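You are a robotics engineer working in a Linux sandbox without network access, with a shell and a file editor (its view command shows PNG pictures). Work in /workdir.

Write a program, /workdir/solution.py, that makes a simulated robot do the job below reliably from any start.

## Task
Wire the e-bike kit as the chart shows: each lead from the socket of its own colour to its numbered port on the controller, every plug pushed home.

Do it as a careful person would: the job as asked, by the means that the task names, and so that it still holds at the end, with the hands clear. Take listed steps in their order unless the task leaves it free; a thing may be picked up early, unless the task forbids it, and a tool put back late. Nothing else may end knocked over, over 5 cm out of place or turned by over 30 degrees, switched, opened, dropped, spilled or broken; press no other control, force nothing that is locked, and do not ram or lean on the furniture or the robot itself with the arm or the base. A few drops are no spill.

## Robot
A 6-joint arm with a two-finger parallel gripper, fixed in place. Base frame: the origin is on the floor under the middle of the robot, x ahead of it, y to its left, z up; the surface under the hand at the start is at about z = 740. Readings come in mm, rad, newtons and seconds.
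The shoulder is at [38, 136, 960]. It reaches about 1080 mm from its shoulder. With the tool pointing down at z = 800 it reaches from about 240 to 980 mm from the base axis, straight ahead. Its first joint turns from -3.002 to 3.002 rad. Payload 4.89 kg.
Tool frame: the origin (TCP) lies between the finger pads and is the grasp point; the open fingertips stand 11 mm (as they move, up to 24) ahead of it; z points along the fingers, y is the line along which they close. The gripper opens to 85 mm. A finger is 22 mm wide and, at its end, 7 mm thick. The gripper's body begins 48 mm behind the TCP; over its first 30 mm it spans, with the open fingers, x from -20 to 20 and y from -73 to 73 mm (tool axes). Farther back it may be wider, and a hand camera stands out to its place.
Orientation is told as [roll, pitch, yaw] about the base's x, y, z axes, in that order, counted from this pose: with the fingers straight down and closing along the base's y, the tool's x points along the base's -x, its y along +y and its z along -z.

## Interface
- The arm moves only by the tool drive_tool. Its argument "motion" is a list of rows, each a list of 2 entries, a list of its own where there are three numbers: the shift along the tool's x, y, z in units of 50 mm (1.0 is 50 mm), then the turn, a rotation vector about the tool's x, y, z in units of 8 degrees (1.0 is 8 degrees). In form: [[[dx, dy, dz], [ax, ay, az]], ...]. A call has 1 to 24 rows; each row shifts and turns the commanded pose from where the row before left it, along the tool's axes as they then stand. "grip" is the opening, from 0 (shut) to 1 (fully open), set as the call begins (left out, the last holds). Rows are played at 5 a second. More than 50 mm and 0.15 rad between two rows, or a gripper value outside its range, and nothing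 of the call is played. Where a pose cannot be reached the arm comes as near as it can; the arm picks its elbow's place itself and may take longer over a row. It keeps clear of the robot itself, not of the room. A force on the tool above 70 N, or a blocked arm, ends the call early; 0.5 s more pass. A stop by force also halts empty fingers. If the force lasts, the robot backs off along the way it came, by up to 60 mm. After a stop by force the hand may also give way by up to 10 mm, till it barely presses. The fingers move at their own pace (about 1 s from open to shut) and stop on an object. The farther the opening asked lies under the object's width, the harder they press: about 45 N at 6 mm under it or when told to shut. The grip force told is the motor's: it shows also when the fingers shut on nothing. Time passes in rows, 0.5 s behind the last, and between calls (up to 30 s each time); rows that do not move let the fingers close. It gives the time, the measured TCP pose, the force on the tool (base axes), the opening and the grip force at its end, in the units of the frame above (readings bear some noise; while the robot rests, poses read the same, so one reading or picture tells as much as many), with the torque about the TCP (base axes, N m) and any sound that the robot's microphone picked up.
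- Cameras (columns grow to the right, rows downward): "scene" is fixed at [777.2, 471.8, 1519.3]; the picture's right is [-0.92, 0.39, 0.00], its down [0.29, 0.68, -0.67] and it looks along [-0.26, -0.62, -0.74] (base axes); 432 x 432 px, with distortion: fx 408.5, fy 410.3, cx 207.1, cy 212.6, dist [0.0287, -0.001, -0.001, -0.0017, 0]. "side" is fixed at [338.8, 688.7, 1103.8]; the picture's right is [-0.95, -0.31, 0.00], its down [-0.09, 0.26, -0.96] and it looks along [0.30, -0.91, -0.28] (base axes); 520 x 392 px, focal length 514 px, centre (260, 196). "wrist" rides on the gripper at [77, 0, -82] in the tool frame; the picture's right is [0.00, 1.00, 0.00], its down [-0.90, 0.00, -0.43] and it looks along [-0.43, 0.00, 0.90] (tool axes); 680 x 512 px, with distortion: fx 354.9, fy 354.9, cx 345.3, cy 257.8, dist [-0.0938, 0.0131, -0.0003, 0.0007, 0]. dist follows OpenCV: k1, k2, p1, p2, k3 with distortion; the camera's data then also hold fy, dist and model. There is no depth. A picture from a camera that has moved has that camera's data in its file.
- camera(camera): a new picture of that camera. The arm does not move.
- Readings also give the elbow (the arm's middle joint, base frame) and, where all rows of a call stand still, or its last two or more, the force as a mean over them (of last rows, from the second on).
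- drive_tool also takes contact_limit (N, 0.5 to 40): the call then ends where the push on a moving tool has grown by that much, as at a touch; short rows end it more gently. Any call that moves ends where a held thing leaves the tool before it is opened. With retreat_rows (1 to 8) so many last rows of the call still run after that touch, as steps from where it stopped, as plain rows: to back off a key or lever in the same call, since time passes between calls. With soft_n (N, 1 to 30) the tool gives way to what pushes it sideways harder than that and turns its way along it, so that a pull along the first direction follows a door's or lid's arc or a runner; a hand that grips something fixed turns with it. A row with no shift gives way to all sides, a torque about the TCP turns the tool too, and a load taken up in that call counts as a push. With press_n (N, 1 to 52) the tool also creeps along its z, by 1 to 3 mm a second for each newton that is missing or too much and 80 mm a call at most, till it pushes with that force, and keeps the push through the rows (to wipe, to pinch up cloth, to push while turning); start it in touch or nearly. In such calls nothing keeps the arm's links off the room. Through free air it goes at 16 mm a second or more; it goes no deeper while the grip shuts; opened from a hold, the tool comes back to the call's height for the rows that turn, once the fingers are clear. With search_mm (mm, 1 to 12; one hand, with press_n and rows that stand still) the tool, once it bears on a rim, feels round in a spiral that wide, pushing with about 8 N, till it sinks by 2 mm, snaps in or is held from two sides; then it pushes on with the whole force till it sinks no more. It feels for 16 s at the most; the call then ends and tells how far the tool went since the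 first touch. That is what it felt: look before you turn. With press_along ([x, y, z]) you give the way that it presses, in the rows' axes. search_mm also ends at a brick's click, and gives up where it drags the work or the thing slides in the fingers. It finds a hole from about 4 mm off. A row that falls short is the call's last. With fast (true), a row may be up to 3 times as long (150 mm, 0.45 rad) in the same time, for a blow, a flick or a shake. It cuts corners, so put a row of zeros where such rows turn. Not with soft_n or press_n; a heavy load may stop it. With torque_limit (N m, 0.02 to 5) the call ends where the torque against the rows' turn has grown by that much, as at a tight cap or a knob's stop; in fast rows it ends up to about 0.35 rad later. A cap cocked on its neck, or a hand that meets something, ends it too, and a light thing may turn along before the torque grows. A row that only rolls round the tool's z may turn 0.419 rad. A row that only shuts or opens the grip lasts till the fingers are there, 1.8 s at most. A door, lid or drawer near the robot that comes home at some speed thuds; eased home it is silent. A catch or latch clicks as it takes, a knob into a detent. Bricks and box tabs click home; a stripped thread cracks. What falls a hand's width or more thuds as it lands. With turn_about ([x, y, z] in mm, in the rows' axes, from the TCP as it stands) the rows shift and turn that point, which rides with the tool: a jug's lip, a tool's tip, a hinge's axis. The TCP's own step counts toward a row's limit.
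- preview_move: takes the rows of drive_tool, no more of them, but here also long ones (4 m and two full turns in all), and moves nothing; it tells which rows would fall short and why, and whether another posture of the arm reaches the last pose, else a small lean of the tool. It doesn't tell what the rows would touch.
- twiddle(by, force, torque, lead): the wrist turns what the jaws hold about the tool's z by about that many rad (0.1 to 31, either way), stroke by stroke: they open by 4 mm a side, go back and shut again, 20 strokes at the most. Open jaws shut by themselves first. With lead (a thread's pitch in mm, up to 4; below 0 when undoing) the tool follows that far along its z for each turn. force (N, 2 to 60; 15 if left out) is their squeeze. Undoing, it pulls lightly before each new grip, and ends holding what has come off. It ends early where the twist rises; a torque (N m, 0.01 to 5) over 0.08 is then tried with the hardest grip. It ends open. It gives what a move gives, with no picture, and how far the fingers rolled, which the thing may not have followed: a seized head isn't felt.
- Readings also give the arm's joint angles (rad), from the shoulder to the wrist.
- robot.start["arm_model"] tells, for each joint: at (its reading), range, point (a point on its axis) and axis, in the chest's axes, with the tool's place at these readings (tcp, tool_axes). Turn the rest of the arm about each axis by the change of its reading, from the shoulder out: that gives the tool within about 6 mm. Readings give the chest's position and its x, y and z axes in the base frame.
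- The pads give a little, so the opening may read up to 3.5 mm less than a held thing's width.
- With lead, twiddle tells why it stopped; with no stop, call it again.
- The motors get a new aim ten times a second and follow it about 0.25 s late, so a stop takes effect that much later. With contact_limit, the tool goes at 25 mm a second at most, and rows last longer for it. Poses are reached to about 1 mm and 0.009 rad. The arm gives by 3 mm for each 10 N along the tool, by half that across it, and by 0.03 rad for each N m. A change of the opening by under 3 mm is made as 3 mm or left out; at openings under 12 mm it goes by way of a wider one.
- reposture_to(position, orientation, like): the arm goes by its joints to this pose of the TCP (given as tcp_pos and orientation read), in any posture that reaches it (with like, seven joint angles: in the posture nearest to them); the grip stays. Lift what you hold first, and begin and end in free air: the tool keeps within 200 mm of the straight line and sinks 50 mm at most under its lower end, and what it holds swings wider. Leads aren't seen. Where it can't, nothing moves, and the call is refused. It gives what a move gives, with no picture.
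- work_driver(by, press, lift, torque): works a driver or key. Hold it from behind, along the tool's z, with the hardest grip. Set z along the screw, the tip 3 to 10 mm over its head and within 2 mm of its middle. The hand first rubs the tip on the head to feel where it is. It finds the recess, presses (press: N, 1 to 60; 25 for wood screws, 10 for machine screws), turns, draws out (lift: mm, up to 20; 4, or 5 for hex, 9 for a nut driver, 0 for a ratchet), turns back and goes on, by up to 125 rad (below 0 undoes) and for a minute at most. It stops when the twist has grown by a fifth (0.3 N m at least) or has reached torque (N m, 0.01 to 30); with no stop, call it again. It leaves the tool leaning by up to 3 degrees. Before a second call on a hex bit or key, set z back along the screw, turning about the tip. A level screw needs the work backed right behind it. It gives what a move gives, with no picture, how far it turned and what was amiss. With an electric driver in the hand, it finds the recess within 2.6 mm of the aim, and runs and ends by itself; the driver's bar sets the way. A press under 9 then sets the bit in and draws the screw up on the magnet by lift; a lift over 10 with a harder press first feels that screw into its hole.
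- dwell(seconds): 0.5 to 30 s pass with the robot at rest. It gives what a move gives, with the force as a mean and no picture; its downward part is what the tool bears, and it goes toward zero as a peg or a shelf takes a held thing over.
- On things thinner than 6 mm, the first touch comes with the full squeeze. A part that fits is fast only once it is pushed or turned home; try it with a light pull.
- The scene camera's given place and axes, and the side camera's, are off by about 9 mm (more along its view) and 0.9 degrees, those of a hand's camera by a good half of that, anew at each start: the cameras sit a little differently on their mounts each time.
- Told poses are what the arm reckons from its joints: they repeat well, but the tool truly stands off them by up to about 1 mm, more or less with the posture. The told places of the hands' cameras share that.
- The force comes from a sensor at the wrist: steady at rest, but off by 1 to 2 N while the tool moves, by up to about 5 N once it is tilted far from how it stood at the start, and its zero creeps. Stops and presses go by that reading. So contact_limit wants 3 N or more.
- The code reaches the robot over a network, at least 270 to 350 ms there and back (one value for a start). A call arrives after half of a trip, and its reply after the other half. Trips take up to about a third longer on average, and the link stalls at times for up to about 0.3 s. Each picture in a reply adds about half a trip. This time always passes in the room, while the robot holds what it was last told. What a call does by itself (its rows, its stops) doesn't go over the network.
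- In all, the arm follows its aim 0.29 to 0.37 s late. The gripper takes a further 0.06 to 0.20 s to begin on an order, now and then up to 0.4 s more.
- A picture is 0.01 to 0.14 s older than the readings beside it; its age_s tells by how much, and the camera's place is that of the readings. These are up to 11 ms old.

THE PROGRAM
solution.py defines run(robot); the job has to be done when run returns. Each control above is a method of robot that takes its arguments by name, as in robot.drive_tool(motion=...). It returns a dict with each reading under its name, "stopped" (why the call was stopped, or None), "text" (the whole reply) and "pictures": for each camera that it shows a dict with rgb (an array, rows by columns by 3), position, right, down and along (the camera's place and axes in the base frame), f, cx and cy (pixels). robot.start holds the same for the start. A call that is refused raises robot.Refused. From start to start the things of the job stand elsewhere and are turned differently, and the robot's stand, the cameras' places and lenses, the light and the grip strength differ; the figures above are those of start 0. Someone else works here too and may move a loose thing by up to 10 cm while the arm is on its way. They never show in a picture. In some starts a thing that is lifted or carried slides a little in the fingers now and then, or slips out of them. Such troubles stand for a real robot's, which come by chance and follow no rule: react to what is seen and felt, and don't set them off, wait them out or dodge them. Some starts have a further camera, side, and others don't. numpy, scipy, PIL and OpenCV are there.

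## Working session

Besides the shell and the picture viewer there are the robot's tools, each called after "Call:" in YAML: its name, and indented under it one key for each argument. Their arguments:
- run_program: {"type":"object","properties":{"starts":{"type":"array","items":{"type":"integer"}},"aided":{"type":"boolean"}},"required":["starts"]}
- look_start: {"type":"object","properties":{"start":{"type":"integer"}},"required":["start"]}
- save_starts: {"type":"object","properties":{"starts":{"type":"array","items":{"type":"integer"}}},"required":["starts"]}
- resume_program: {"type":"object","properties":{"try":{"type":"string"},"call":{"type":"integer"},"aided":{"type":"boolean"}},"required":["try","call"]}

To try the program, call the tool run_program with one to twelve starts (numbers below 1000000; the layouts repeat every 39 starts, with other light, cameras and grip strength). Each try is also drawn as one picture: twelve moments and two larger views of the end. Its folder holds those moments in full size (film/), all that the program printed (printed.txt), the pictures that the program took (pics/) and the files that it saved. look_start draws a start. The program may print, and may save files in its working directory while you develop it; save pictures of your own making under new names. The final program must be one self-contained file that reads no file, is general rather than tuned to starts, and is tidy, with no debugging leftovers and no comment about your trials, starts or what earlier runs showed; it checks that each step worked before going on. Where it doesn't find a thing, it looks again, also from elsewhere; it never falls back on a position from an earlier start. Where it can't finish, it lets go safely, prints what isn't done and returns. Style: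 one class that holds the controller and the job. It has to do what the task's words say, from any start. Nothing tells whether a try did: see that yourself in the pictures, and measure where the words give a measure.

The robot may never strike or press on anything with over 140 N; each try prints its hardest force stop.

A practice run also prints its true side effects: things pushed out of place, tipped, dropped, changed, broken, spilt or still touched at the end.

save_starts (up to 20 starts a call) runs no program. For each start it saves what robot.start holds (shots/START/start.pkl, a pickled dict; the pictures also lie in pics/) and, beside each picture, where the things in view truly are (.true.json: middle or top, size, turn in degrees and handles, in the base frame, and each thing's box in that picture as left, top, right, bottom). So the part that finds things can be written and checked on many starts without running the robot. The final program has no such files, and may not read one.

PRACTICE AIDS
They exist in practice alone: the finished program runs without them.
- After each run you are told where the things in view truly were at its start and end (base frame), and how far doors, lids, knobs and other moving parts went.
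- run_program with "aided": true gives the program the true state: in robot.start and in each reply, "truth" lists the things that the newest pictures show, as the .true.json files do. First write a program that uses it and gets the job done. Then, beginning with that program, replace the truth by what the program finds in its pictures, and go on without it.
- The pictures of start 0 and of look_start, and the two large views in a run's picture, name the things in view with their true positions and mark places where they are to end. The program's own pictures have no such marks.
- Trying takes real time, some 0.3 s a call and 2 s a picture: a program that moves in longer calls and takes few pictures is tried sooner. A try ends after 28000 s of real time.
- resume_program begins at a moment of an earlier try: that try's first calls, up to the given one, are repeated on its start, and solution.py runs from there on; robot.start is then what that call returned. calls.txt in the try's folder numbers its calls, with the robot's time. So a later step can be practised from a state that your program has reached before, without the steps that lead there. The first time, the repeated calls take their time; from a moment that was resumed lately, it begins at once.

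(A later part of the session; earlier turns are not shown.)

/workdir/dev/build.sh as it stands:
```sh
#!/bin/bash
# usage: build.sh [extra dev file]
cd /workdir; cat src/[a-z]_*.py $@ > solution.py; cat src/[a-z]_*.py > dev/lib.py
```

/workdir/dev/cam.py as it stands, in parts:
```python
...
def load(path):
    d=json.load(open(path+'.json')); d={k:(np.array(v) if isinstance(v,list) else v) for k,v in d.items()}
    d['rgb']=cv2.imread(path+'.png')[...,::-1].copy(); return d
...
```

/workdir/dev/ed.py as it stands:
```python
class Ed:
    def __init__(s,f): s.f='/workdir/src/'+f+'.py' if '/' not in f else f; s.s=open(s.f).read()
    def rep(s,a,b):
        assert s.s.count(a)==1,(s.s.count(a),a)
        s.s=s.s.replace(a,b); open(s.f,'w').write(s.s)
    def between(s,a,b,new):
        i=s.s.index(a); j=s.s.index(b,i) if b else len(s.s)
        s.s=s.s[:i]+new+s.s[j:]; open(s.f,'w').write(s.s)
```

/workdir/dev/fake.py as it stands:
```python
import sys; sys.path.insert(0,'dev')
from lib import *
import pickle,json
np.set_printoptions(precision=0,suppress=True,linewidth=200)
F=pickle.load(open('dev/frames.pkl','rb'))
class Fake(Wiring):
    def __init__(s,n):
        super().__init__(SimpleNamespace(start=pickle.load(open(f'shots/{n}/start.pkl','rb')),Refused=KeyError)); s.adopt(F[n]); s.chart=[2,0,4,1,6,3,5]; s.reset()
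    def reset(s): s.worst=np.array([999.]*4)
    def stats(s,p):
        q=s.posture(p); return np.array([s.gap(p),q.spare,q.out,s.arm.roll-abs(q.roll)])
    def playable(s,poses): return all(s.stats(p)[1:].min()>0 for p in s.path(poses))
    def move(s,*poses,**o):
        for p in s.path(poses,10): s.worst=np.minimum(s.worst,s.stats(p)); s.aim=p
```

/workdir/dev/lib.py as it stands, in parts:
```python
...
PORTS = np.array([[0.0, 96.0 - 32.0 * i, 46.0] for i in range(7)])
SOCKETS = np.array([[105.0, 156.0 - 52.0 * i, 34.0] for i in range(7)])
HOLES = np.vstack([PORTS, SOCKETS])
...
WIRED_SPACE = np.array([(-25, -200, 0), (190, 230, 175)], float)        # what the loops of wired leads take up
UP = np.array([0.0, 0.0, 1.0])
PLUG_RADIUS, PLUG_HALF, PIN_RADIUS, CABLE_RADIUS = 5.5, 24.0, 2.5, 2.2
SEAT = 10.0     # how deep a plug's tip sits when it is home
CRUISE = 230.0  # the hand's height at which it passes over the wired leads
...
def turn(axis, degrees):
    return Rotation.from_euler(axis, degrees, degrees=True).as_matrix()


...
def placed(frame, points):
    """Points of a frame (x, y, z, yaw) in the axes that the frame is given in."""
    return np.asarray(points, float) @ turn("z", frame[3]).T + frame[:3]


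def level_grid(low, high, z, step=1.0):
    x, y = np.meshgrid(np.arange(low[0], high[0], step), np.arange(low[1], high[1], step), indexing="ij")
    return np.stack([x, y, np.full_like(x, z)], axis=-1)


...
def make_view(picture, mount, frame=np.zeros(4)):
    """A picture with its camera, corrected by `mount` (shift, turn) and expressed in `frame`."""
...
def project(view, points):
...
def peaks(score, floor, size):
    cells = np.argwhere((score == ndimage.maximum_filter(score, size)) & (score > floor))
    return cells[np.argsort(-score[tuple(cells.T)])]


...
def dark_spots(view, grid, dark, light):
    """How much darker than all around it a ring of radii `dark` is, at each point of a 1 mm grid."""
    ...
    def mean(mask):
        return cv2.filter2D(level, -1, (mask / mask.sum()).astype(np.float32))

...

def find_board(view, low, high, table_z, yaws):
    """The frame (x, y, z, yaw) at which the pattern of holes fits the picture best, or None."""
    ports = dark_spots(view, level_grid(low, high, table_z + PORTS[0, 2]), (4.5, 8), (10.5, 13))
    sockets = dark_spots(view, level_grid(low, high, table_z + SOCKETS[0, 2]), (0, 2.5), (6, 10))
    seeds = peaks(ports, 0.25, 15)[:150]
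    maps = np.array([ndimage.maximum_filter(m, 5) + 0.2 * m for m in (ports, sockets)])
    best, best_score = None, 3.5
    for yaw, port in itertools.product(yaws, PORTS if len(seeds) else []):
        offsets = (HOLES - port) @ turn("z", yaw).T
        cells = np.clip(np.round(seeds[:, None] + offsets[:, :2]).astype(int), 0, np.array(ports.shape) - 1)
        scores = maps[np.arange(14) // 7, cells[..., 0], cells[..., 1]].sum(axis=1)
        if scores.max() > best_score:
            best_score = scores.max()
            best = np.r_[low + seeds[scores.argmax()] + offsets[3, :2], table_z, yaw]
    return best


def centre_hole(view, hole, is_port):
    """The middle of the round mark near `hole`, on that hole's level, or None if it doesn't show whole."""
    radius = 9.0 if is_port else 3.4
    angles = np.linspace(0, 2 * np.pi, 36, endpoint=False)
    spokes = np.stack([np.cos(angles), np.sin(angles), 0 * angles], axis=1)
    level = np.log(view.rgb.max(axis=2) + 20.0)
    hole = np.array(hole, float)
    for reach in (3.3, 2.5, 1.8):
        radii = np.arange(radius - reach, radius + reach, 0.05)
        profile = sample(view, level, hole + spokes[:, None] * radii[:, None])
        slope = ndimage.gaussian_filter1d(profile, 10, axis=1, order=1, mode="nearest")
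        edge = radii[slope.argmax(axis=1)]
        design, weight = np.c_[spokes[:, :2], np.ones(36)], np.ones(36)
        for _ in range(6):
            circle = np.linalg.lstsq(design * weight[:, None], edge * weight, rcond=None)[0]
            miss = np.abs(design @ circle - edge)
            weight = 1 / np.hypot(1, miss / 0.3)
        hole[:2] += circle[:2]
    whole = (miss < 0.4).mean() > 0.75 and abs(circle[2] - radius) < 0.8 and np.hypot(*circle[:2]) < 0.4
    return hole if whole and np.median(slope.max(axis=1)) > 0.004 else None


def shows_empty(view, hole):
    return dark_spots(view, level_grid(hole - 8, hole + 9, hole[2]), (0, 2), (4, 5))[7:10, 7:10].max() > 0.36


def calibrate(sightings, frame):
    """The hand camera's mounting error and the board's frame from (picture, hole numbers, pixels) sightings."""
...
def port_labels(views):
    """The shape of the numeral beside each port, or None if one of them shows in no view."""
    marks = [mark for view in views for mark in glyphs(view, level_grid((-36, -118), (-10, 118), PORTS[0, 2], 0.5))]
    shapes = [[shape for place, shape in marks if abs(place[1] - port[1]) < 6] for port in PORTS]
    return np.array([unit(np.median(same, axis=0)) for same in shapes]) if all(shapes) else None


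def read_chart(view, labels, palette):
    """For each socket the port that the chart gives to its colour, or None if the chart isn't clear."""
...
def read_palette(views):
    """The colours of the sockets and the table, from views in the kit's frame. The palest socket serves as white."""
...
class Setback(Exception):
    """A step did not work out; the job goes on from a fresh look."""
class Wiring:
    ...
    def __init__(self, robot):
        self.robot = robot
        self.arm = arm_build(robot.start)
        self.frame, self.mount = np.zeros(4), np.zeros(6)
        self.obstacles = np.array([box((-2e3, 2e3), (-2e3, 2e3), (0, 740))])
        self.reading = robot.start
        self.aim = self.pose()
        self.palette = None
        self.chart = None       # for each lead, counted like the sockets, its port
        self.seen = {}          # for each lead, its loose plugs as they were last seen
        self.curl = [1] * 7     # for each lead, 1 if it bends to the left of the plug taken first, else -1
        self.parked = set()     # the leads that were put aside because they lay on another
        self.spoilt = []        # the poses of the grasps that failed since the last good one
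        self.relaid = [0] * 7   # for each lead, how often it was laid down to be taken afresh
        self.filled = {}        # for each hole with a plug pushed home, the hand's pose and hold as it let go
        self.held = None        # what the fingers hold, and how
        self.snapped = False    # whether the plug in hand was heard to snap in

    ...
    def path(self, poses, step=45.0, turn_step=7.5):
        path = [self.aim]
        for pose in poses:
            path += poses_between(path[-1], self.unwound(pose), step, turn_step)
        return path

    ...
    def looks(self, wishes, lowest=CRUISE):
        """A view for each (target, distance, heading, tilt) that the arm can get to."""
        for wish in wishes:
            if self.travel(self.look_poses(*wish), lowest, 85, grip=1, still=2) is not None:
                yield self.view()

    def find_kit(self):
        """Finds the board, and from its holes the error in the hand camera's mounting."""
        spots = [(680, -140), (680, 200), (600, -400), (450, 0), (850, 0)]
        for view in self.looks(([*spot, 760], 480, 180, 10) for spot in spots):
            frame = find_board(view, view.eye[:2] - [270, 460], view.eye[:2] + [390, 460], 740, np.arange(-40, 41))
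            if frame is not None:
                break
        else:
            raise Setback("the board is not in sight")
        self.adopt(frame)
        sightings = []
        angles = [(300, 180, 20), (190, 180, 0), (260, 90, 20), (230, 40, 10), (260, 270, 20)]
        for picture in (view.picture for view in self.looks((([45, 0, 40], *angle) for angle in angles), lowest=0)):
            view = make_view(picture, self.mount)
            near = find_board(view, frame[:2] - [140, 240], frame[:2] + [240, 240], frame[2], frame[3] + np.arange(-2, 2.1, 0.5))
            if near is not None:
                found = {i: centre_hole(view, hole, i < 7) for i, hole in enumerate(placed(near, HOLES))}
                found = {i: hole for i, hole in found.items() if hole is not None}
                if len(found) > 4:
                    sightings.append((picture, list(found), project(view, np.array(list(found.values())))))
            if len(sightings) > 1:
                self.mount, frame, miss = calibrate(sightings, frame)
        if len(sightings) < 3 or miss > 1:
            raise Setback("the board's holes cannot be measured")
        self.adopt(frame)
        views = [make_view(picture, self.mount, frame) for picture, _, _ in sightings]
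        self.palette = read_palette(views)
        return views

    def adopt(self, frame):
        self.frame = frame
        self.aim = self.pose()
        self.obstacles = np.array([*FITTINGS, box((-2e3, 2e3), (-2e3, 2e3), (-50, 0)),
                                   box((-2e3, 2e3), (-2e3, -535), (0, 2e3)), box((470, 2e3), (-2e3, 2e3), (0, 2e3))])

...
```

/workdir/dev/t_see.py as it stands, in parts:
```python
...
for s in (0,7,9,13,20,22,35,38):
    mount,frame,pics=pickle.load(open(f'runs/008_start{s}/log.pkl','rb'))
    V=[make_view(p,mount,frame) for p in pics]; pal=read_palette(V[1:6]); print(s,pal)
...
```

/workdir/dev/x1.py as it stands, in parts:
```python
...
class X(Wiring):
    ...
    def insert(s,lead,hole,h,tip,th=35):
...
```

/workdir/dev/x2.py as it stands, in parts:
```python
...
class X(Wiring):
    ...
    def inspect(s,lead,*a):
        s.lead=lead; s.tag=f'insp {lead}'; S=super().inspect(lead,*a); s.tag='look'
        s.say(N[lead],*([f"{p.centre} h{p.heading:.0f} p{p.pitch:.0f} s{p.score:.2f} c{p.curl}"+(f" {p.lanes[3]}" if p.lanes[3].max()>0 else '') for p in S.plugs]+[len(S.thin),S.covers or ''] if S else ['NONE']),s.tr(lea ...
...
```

```bash
cd /workdir && python3 - <<'E'
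import sys; sys.path.insert(0,'dev')
from ed import Ed
e=Ed('a_geo')
e.between('def find_board(','def centre_hole','''def find_board(view, low, high, table_z, yaws):
    """The frame (x, y, z, yaw), near the table's height, at which the pattern of holes fits the picture best; or None."""
    ports = dark_spots(view, level_grid(low, high, table_z + PORTS[0, 2]), (4.5, 8), (10.5, 13))
    sockets = dark_spots(view, level_grid(low, high, table_z + SOCKETS[0, 2]), (0, 2.5), (6, 10))
    seeds = peaks(ports, 0.25, 15)[:150]
    maps = np.array([ndimage.maximum_filter(m, 5) + 0.2 * m for m in (ports, sockets)])
    best, best_score = None, 4.5
    for yaw, scale, port in itertools.product(yaws, np.linspace(0.9, 1.1, 15), range(7 if len(seeds) else 0)):
        offsets = scale * (HOLES - HOLES[port]) @ turn("z", yaw).T
        cells = np.clip(np.round(seeds[:, None] + offsets[:, :2]).astype(int), 0, np.array(ports.shape) - 1)
        scores = maps[np.arange(14) // 7, cells[..., 0], cells[..., 1]].sum(axis=1)
        if scores.max() > best_score:
            middle = np.r_[low + seeds[scores.argmax()], table_z] + PORTS[3] + offsets[3]
            best, best_score = np.r_[view.eye + (middle - view.eye) / scale - PORTS[3], yaw], scores.max()
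    return best


''')
e.rep('''def shows_empty(''','''def sight_holes(view, frame):
    """The picture, the numbers of the holes that show whole in it and their pixels; None if there are few."""
    near = find_board(view, frame[:2] - [140, 240], frame[:2] + [240, 240], frame[2], frame[3] + np.arange(-3, 3.1, 0.5))
    holes = [] if near is None else [centre_hole(view, hole, i < 7) for i, hole in enumerate(placed(near, HOLES))]
    numbers = [i for i, hole in enumerate(holes) if hole is not None]
    return (view.picture, numbers, project(view, np.array([holes[i] for i in numbers]))) if len(numbers) > 5 else None


def shows_empty(''')
e.rep('UP = np.array([0.0, 0.0, 1.0])\n','UP = np.array([0.0, 0.0, 1.0])\nTABLE = 740.0   # roughly the table\'s height over the floor\n')
e=Ed('d_job')
e.rep("(0, 740))])","(0, TABLE))])")
e.between('    def find_kit(self):','    def adopt(','''    def find_kit(self):
        """Finds the board, and from its holes the error in the hand camera's mounting. Returns the views of it."""
        spots = [(680, -140), (680, 200), (600, -400), (450, 0), (850, 0)]
        for view in self.looks(([*spot, TABLE + 20], 480, 180, 10) for spot in spots):
            frame = find_board(view, view.eye[:2] - [270, 460], view.eye[:2] + [390, 460], TABLE, np.arange(-40, 41))
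            if frame is not None:
                break
        else:
            raise Setback("the board is not in sight")
        self.adopt(np.r_[frame[:2], TABLE, frame[3]])
        sightings = []
        angles = [(300, 180, 20), (190, 180, 0), (260, 90, 20), (230, 40, 10), (260, 270, 20),
                  (230, 230, 5), (250, 140, 25), (220, 110, 0)]
        for view in self.looks((([45, 0, 40], *angle) for angle in angles), lowest=0):
            sighting = sight_holes(make_view(view.picture, self.mount), frame)
            if sighting:
                mount, fitted, miss = calibrate([*sightings, sighting], frame)
                if miss < 1:
                    self.mount, frame, sightings = mount, fitted, [*sightings, sighting]
            if len(sightings) == 5:
                break
        if len(sightings) < 3:
            raise Setback("the board's holes cannot be measured")
        self.adopt(frame)
        views = [make_view(picture, self.mount, frame) for picture, _, _ in sightings]
        self.palette = read_palette(views)
        return views

''')
E
dev/build.sh dev/x2.py
cat > dev/t_cal.py <<'E'
from fake import *
import glob,time,lib,inspect
np.set_printoptions(precision=1,suppress=True,linewidth=200)
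src=inspect.getsource(lib.find_board).replace('return best','SC.append(round(float(best_score),1)); return best'); lib.SC=[]; exec(src,vars(lib)); find_board=lib.find_board
rng=np.random.default_rng(0); P=float(sys.argv[1])
for f in [g for a in sys.argv[2:] for g in sorted(glob.glob('runs/'+a))]:
    L=pickle.load(open(f+'/log.pkl','rb'))[:8]; mount=np.zeros(6); lib.SC.clear(); t=time.time()
    err=P*rng.normal(size=6)*[4,4,7,.006,.006,.006]
    for e in L:
        v=make_view(e['pic'],err); e['pic'].update(position=v.eye,right=v.axes[:,0],down=v.axes[:,1],along=v.axes[:,2])
    view=make_view(L[0]['pic'],mount)
    frame=f0=find_board(view, view.eye[:2] - [270, 460], view.eye[:2] + [390, 460], 740, np.arange(-40, 41)); S=[]
    for e in L[1:6]:
        s=sight_holes(make_view(e['pic'],mount),frame)
        if s:
            m,fr,miss=calibrate(S+[s],frame)
            if miss<1: mount,frame,S=m,fr,S+[s]
    V=[make_view(p,mount,frame) for p,_,_ in S]; lab=port_labels(V)
    ch=len(L)>6 and lab is not None and read_chart(make_view(L[6]['pic'],mount,frame),lab,read_palette(V))
    print(f[5:],f0-frame,min(lib.SC),[len(s[1]) for s in S],mount[:3],round(miss,2),'' if np.array_equal(ch,[2,0,4,1,6,3,5]) else ch,round(time.time()-t))
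E
python3 dev/t_cal.py 0 '022_*' ; python3 dev/t_cal.py 1 '021_*' '019_*' 022_start3528
```

```text
022_start1178 [-2.6  2.1 -0.6  0. ] 9.4 [14, 14, 13, 13, 13] [-1.3  2.1  2.9] 0.2  5
022_start1570 [-5.1 -1.6 -0.8 -0.3] 8.6 [8, 13, 8, 10, 9] [1.2 2.5 2.6] 0.09  5
022_start1961 [ 3.8  4.  -6.6 -1. ] 9.4 [13, 14, 14, 13, 14] [-0.7 -3.6 -9.7] 0.28  5
022_start2352 [ 2.4 -2.8 -0.  -0.4] 9.4 [10, 14, 13, 13, 14] [ 0.3 -5.   0.1] 0.18  5
022_start2744 [-10.3   2.6   5.6  -0. ] 8.6 [7, 14, 9, 10, 9] [ 0.2  3.8 10.9] 0.18  5
022_start3135 [-4.  -0.  -1.  -0.2] 8.6 [14, 14, 13, 13, 13] [1.  2.4 0.4] 0.11  5
022_start3528 [ -1.8   0.4 -13.8   0.1] 9.4 [13, 14, 14, 13, 14] [ -0.8   0.8 -12.5] 0.2 False 5
022_start3919 [-2.6  1.8  4.7 -0.2] 9.4 [11, 14, 13, 13, 12] [-2.4 -1.9  7.6] 0.15  5
022_start396 [-1.6  2.   0.1 -0.3] 9.4 [14, 14, 13, 13, 13] [ 0.2 -1.9  0.9] 0.2  5
022_start4311 [-1.8  0.6 -8.1  0.2] 9.4 [14, 14, 13, 13, 13] [-0.5  1.2 -0.4] 0.15  5
022_start4703 [ 3.2 -3.1 -7.4 -0.2] 9.4 [14, 14, 13, 13, 14] [-1.6  1.3 -4.2] 0.14  5
022_start787 [-0.6  1.  -7.3 -0. ] 9.1 [14, 14, 13, 13, 13] [-4.6  3.2 -0.7] 0.26  5
021_start41 [ 5.9 -1.5 -7.3  0.1] 9.4 [7, 12, 7, 9, 7] [-4.2  0.2 -9. ] 0.22  5
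021_start42 [13.4  7.   5.1 -0.9] 9.4 [14, 14, 14, 13, 14] [-8.6 -9.5  1.3] 0.14  5
021_start43 [ -7.5 -12.3  12.6  -0.1] 8.6 [14, 14, 13, 13, 13] [10.7  1.6 15.4] 0.22  5
021_start56 [-3.8  1.2  5.  -0.5] 9.4 [12, 14, 13, 13, 13] [ 0.  -6.3  8.1] 0.21  5
019_start1001 [-0.7  3.   6.5  0.2] 9.4 [9, 14, 13, 13, 13] [-3.6 -0.4  6.9] 0.14  5
019_start12012 [-1.3 -5.1 -0.7 -0.5] 9.4 [7, 13, 8, 12, 9] [2.1 1.4 2.7] 0.16  4
019_start2345 [ -6.  -11.6  -7.4  -1.3] 8.6 [14, 14, 13, 13, 14] [ 7.8  2.1 -4.6] 0.16  5
019_start30303 [ 7.1  8.2 -6.9 -1.4] 9.4 [14, 14, 13, 13, 14] [-3.2 -6.3 -5.8] 0.16  5
019_start45678 [ 5.3 -0.6  5.6 -0.3] 8.6 [14, 14, 13, 12, 13] [-5.6 -7.6  6.8] 0.19  5
019_start5170 [ -7.3 -10.3  -0.9  -0.3] 8.6 [14, 14, 13, 12, 13] [2.1 3.1 2.6] 0.14  4
019_start7777 [ 1.4 -6.1 -0.8 -0.5] 9.4 [14, 14, 13, 13, 13] [ 2.1  3.  -4.4] 0.18  5
019_start91234 [12.   9.5 -6.1 -0.9] 9.4 [11, 14, 11, 12, 12] [ -8.1  -4.2 -11. ] 0.24  5
022_start3528 [  2.6   3.7 -27.   -0.8] 9.4 [13, 14, 14, 13, 14] [ -4.9   3.4 -25.2] 0.26 False 5
```

Call:
save_starts:
  starts: [100000,100001,100002,100003,100004,100005,100006,100007,100008,100009,100010,100011,100012,100013,100014,100015,100016,100017,100018,100019]

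```text
shots/100000: start.pkl, pics/000_scene.true.json, pics/000_wrist.true.json, pics/000_side.true.json
shots/100001: start.pkl, pics/000_scene.true.json, pics/000_wrist.true.json, pics/000_side.true.json
shots/100002: start.pkl, pics/000_scene.true.json, pics/000_wrist.true.json, pics/000_side.true.json
shots/100003: start.pkl, pics/000_scene.true.json, pics/000_wrist.true.json, pics/000_side.true.json
shots/100004: start.pkl, pics/000_scene.true.json, pics/000_wrist.true.json, pics/000_side.true.json
shots/100005: start.pkl, pics/000_scene.true.json, pics/000_wrist.true.json, pics/000_side.true.json
shots/100006: start.pkl, pics/000_scene.true.json, pics/000_wrist.true.json, pics/000_side.true.json
shots/100007: start.pkl, pics/000_scene.true.json, pics/000_wrist.true.json, pics/000_side.true.json
shots/100008: start.pkl, pics/000_scene.true.json, pics/000_wrist.true.json, pics/000_side.true.json
shots/100009: start.pkl, pics/000_scene.true.json, pics/000_wrist.true.json, pics/000_side.true.json
shots/100010: start.pkl, pics/000_scene.true.json, pics/000_wrist.true.json, pics/000_side.true.json
shots/100011: start.pkl, pics/000_scene.true.json, pics/000_wrist.true.json, pics/000_side.true.json
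shots/100012: start.pkl, pics/000_scene.true.json, pics/000_wrist.true.json, pics/000_side.true.json
shots/100013: start.pkl, pics/000_scene.true.json, pics/000_wrist.true.json, pics/000_side.true.json
shots/100014: start.pkl, pics/000_scene.true.json, pics/000_wrist.true.json, pics/000_side.true.json
shots/100015: start.pkl, pics/000_scene.true.json, pics/000_wrist.true.json, pics/000_side.true.json
shots/100016: start.pkl, pics/000_scene.true.json, pics/000_wrist.true.json, pics/000_side.true.json
shots/100017: start.pkl, pics/000_scene.true.json, pics/000_wrist.true.json, pics/000_side.true.json
shots/100018: start.pkl, pics/000_scene.true.json, pics/000_wrist.true.json, pics/000_side.true.json
shots/100019: start.pkl, pics/000_scene.true.json, pics/000_wrist.true.json, pics/000_side.true.json
```

Call:
save_starts:
  starts: [100020,100021,100022,100023,100024,100025,100026,100027,100028,100029,100030,100031,100032,100033,100034,100035,100036,100037,100038,100039]

```text
shots/100020: start.pkl, pics/000_scene.true.json, pics/000_wrist.true.json, pics/000_side.true.json
shots/100021: start.pkl, pics/000_scene.true.json, pics/000_wrist.true.json, pics/000_side.true.json
shots/100022: start.pkl, pics/000_scene.true.json, pics/000_wrist.true.json, pics/000_side.true.json
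shots/100023: start.pkl, pics/000_scene.true.json, pics/000_wrist.true.json, pics/000_side.true.json
shots/100024: start.pkl, pics/000_scene.true.json, pics/000_wrist.true.json, pics/000_side.true.json
shots/100025: start.pkl, pics/000_scene.true.json, pics/000_wrist.true.json, pics/000_side.true.json
shots/100026: start.pkl, pics/000_scene.true.json, pics/000_wrist.true.json, pics/000_side.true.json
shots/100027: start.pkl, pics/000_scene.true.json, pics/000_wrist.true.json, pics/000_side.true.json
shots/100028: start.pkl, pics/000_scene.true.json, pics/000_wrist.true.json, pics/000_side.true.json
shots/100029: start.pkl, pics/000_scene.true.json, pics/000_wrist.true.json, pics/000_side.true.json
shots/100030: start.pkl, pics/000_scene.true.json, pics/000_wrist.true.json, pics/000_side.true.json
shots/100031: start.pkl, pics/000_scene.true.json, pics/000_wrist.true.json, pics/000_side.true.json
shots/100032: start.pkl, pics/000_scene.true.json, pics/000_wrist.true.json, pics/000_side.true.json
shots/100033: start.pkl, pics/000_scene.true.json, pics/000_wrist.true.json, pics/000_side.true.json
shots/100034: start.pkl, pics/000_scene.true.json, pics/000_wrist.true.json, pics/000_side.true.json
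shots/100035: start.pkl, pics/000_scene.true.json, pics/000_wrist.true.json, pics/000_side.true.json
shots/100036: start.pkl, pics/000_scene.true.json, pics/000_wrist.true.json, pics/000_side.true.json
shots/100037: start.pkl, pics/000_scene.true.json, pics/000_wrist.true.json, pics/000_side.true.json
shots/100038: start.pkl, pics/000_scene.true.json, pics/000_wrist.true.json, pics/000_side.true.json
shots/100039: start.pkl, pics/000_scene.true.json, pics/000_wrist.true.json, pics/000_side.true.json
```

Call:
save_starts:
  starts: [100040,100041,100042,100043,100044,100045,100046,100047,100048,100049,100050,100051,100052,100053,100054,100055,100056,100057,100058,100059]

```text
shots/100040: start.pkl, pics/000_scene.true.json, pics/000_wrist.true.json, pics/000_side.true.json
shots/100041: start.pkl, pics/000_scene.true.json, pics/000_wrist.true.json, pics/000_side.true.json
shots/100042: start.pkl, pics/000_scene.true.json, pics/000_wrist.true.json, pics/000_side.true.json
shots/100043: start.pkl, pics/000_scene.true.json, pics/000_wrist.true.json, pics/000_side.true.json
shots/100044: start.pkl, pics/000_scene.true.json, pics/000_wrist.true.json, pics/000_side.true.json
shots/100045: start.pkl, pics/000_scene.true.json, pics/000_wrist.true.json, pics/000_side.true.json
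shots/100046: start.pkl, pics/000_scene.true.json, pics/000_wrist.true.json, pics/000_side.true.json
shots/100047: start.pkl, pics/000_scene.true.json, pics/000_wrist.true.json, pics/000_side.true.json
shots/100048: start.pkl, pics/000_scene.true.json, pics/000_wrist.true.json, pics/000_side.true.json
shots/100049: start.pkl, pics/000_scene.true.json, pics/000_wrist.true.json, pics/000_side.true.json
shots/100050: start.pkl, pics/000_scene.true.json, pics/000_wrist.true.json, pics/000_side.true.json
shots/100051: start.pkl, pics/000_scene.true.json, pics/000_wrist.true.json, pics/000_side.true.json
shots/100052: start.pkl, pics/000_scene.true.json, pics/000_wrist.true.json, pics/000_side.true.json
shots/100053: start.pkl, pics/000_scene.true.json, pics/000_wrist.true.json, pics/000_side.true.json
shots/100054: start.pkl, pics/000_scene.true.json, pics/000_wrist.true.json, pics/000_side.true.json
shots/100055: start.pkl, pics/000_scene.true.json, pics/000_wrist.true.json, pics/000_side.true.json
shots/100056: start.pkl, pics/000_scene.true.json, pics/000_wrist.true.json, pics/000_side.true.json
shots/100057: start.pkl, pics/000_scene.true.json, pics/000_wrist.true.json, pics/000_side.true.json
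shots/100058: start.pkl, pics/000_scene.true.json, pics/000_wrist.true.json, pics/000_side.true.json
shots/100059: start.pkl, pics/000_scene.true.json, pics/000_wrist.true.json, pics/000_side.true.json
```

Call:
save_starts:
  starts: [100060,100061,100062,100063,100064,100065,100066,100067,100068,100069,100070,100071,100072,100073,100074,100075,100076,100077,100078,100079]

```text
shots/100060: start.pkl, pics/000_scene.true.json, pics/000_wrist.true.json, pics/000_side.true.json
shots/100061: start.pkl, pics/000_scene.true.json, pics/000_wrist.true.json, pics/000_side.true.json
shots/100062: start.pkl, pics/000_scene.true.json, pics/000_wrist.true.json, pics/000_side.true.json
shots/100063: start.pkl, pics/000_scene.true.json, pics/000_wrist.true.json, pics/000_side.true.json
shots/100064: start.pkl, pics/000_scene.true.json, pics/000_wrist.true.json, pics/000_side.true.json
shots/100065: start.pkl, pics/000_scene.true.json, pics/000_wrist.true.json, pics/000_side.true.json
shots/100066: start.pkl, pics/000_scene.true.json, pics/000_wrist.true.json, pics/000_side.true.json
shots/100067: start.pkl, pics/000_scene.true.json, pics/000_wrist.true.json, pics/000_side.true.json
shots/100068: start.pkl, pics/000_scene.true.json, pics/000_wrist.true.json, pics/000_side.true.json
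shots/100069: start.pkl, pics/000_scene.true.json, pics/000_wrist.true.json, pics/000_side.true.json
shots/100070: start.pkl, pics/000_scene.true.json, pics/000_wrist.true.json, pics/000_side.true.json
shots/100071: start.pkl, pics/000_scene.true.json, pics/000_wrist.true.json, pics/000_side.true.json
shots/100072: start.pkl, pics/000_scene.true.json, pics/000_wrist.true.json, pics/000_side.true.json
shots/100073: start.pkl, pics/000_scene.true.json, pics/000_wrist.true.json, pics/000_side.true.json
shots/100074: start.pkl, pics/000_scene.true.json, pics/000_wrist.true.json, pics/000_side.true.json
shots/100075: start.pkl, pics/000_scene.true.json, pics/000_wrist.true.json, pics/000_side.true.json
shots/100076: start.pkl, pics/000_scene.true.json, pics/000_wrist.true.json, pics/000_side.true.json
shots/100077: start.pkl, pics/000_scene.true.json, pics/000_wrist.true.json, pics/000_side.true.json
shots/100078: start.pkl, pics/000_scene.true.json, pics/000_wrist.true.json, pics/000_side.true.json
shots/100079: start.pkl, pics/000_scene.true.json, pics/000_wrist.true.json, pics/000_side.true.json
```

Call:
save_starts:
  starts: [100080,100081,100082,100083,100084,100085,100086,100087,100088,100089,100090,100091,100092,100093,100094,100095,100096,100097,100098,100099]

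```text
shots/100080: start.pkl, pics/000_scene.true.json, pics/000_wrist.true.json, pics/000_side.true.json
shots/100081: start.pkl, pics/000_scene.true.json, pics/000_wrist.true.json, pics/000_side.true.json
shots/100082: start.pkl, pics/000_scene.true.json, pics/000_wrist.true.json, pics/000_side.true.json
shots/100083: start.pkl, pics/000_scene.true.json, pics/000_wrist.true.json, pics/000_side.true.json
shots/100084: start.pkl, pics/000_scene.true.json, pics/000_wrist.true.json, pics/000_side.true.json
shots/100085: start.pkl, pics/000_scene.true.json, pics/000_wrist.true.json, pics/000_side.true.json
shots/100086: start.pkl, pics/000_scene.true.json, pics/000_wrist.true.json, pics/000_side.true.json
shots/100087: start.pkl, pics/000_scene.true.json, pics/000_wrist.true.json, pics/000_side.true.json
shots/100088: start.pkl, pics/000_scene.true.json, pics/000_wrist.true.json, pics/000_side.true.json
shots/100089: start.pkl, pics/000_scene.true.json, pics/000_wrist.true.json, pics/000_side.true.json
shots/100090: start.pkl, pics/000_scene.true.json, pics/000_wrist.true.json, pics/000_side.true.json
shots/100091: start.pkl, pics/000_scene.true.json, pics/000_wrist.true.json, pics/000_side.true.json
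shots/100092: start.pkl, pics/000_scene.true.json, pics/000_wrist.true.json, pics/000_side.true.json
shots/100093: start.pkl, pics/000_scene.true.json, pics/000_wrist.true.json, pics/000_side.true.json
shots/100094: start.pkl, pics/000_scene.true.json, pics/000_wrist.true.json, pics/000_side.true.json
shots/100095: start.pkl, pics/000_scene.true.json, pics/000_wrist.true.json, pics/000_side.true.json
shots/100096: start.pkl, pics/000_scene.true.json, pics/000_wrist.true.json, pics/000_side.true.json
shots/100097: start.pkl, pics/000_scene.true.json, pics/000_wrist.true.json, pics/000_side.true.json
shots/100098: start.pkl, pics/000_scene.true.json, pics/000_wrist.true.json, pics/000_side.true.json
shots/100099: start.pkl, pics/000_scene.true.json, pics/000_wrist.true.json, pics/000_side.true.json
```

```bash
cd /workdir && cat > dev/extreme.py <<'E'
import pickle,numpy as np,cv2,glob
from scipy import ndimage
S={};I={}
for n in list(range(100000,100100)):
    st=pickle.load(open(f'shots/{n}/start.pkl','rb')); im=st['pictures']['wrist']['rgb']; f=im.astype(np.float32); I[n]=im
    g=f.mean(2); gr=np.log(f+12)@[-.5,1,-.5]; gs=cv2.GaussianBlur(gr,(0,0),3)
    tab=(gs>np.percentile(gs,70)); t=np.median(f[tab],axis=0)
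    e1=ndimage.gaussian_gradient_magnitude(g,.6); e2=ndimage.gaussian_gradient_magnitude(g,2.5); k=e2>np.percentile(e2,99.5)
    noise=np.median(np.abs(g-cv2.GaussianBlur(g,(0,0),2))[tab])/t[1]
    S[n]=[t[1],np.log(t[0]/t[2]),np.median(gr[tab]),np.median(ndimage.maximum_filter(e1,5)[k]/e2[k]),noise*100,(f.max(2)>250).mean(),np.percentile(g[tab],95)/np.percentile(g[tab],5),st['pictures']['wrist']['f']]
K=np.array(list(S));A=np.array(list(S.values()));P=[]
for j,nm in enumerate('bright warm green sharp noise over contrast f'.split()):
    o=np.argsort(A[:,j]); print(nm,'med %.2f'%np.median(A[:,j]),[(int(K[i])%1000,int(K[i])%39,round(float(A[i,j]),2)) for i in (*o[:3],*o[-3:])]); P+=[(K[o[0]],nm+'-'),(K[o[-1]],nm+'+')]
L=[]
for n,nm in P:
    z=cv2.resize(I[n][...,::-1],(340,256),interpolation=cv2.INTER_AREA); cv2.putText(z,f'{n} {nm}',(4,14),0,.5,(0,255,255),1); L.append(z)
cv2.imwrite('dev/m.png',np.vstack([np.hstack(L[i:i+4]) for i in range(0,16,4)]))
E
python3 dev/extreme.py
```

```text
bright med 120.00 [(63, 28, 83.0), (94, 20, 87.0), (25, 29, 92.0), (8, 12, 169.0), (97, 23, 170.0), (33, 37, 177.0)]
warm med 0.10 [(55, 20, -0.1), (73, 38, -0.09), (49, 14, -0.05), (45, 10, 0.24), (56, 21, 0.24), (79, 5, 0.28)]
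green med 0.14 [(30, 34, 0.1), (63, 28, 0.12), (8, 12, 0.12), (25, 29, 0.17), (94, 20, 0.18), (81, 7, 0.18)]
sharp med 3.15 [(35, 0, 2.28), (88, 14, 2.37), (53, 18, 2.37), (98, 24, 3.85), (64, 29, 3.88), (67, 32, 3.97)]
noise med 0.75 [(33, 37, 0.32), (67, 32, 0.38), (38, 3, 0.39), (30, 34, 1.48), (63, 28, 1.49), (25, 29, 1.69)]
over med 0.00 [(0, 4, 0.0), (1, 5, 0.0), (14, 18, 0.0), (89, 15, 0.07), (80, 6, 0.09), (8, 12, 0.16)]
contrast med 1.65 [(87, 13, 1.24), (65, 30, 1.26), (97, 23, 1.27), (79, 5, 2.74), (29, 33, 3.02), (32, 36, 3.45)]
f med 354.90 [(0, 4, 354.9), (1, 5, 354.9), (2, 6, 354.9), (97, 23, 354.9), (98, 24, 354.9), (99, 25, 354.9)]
```

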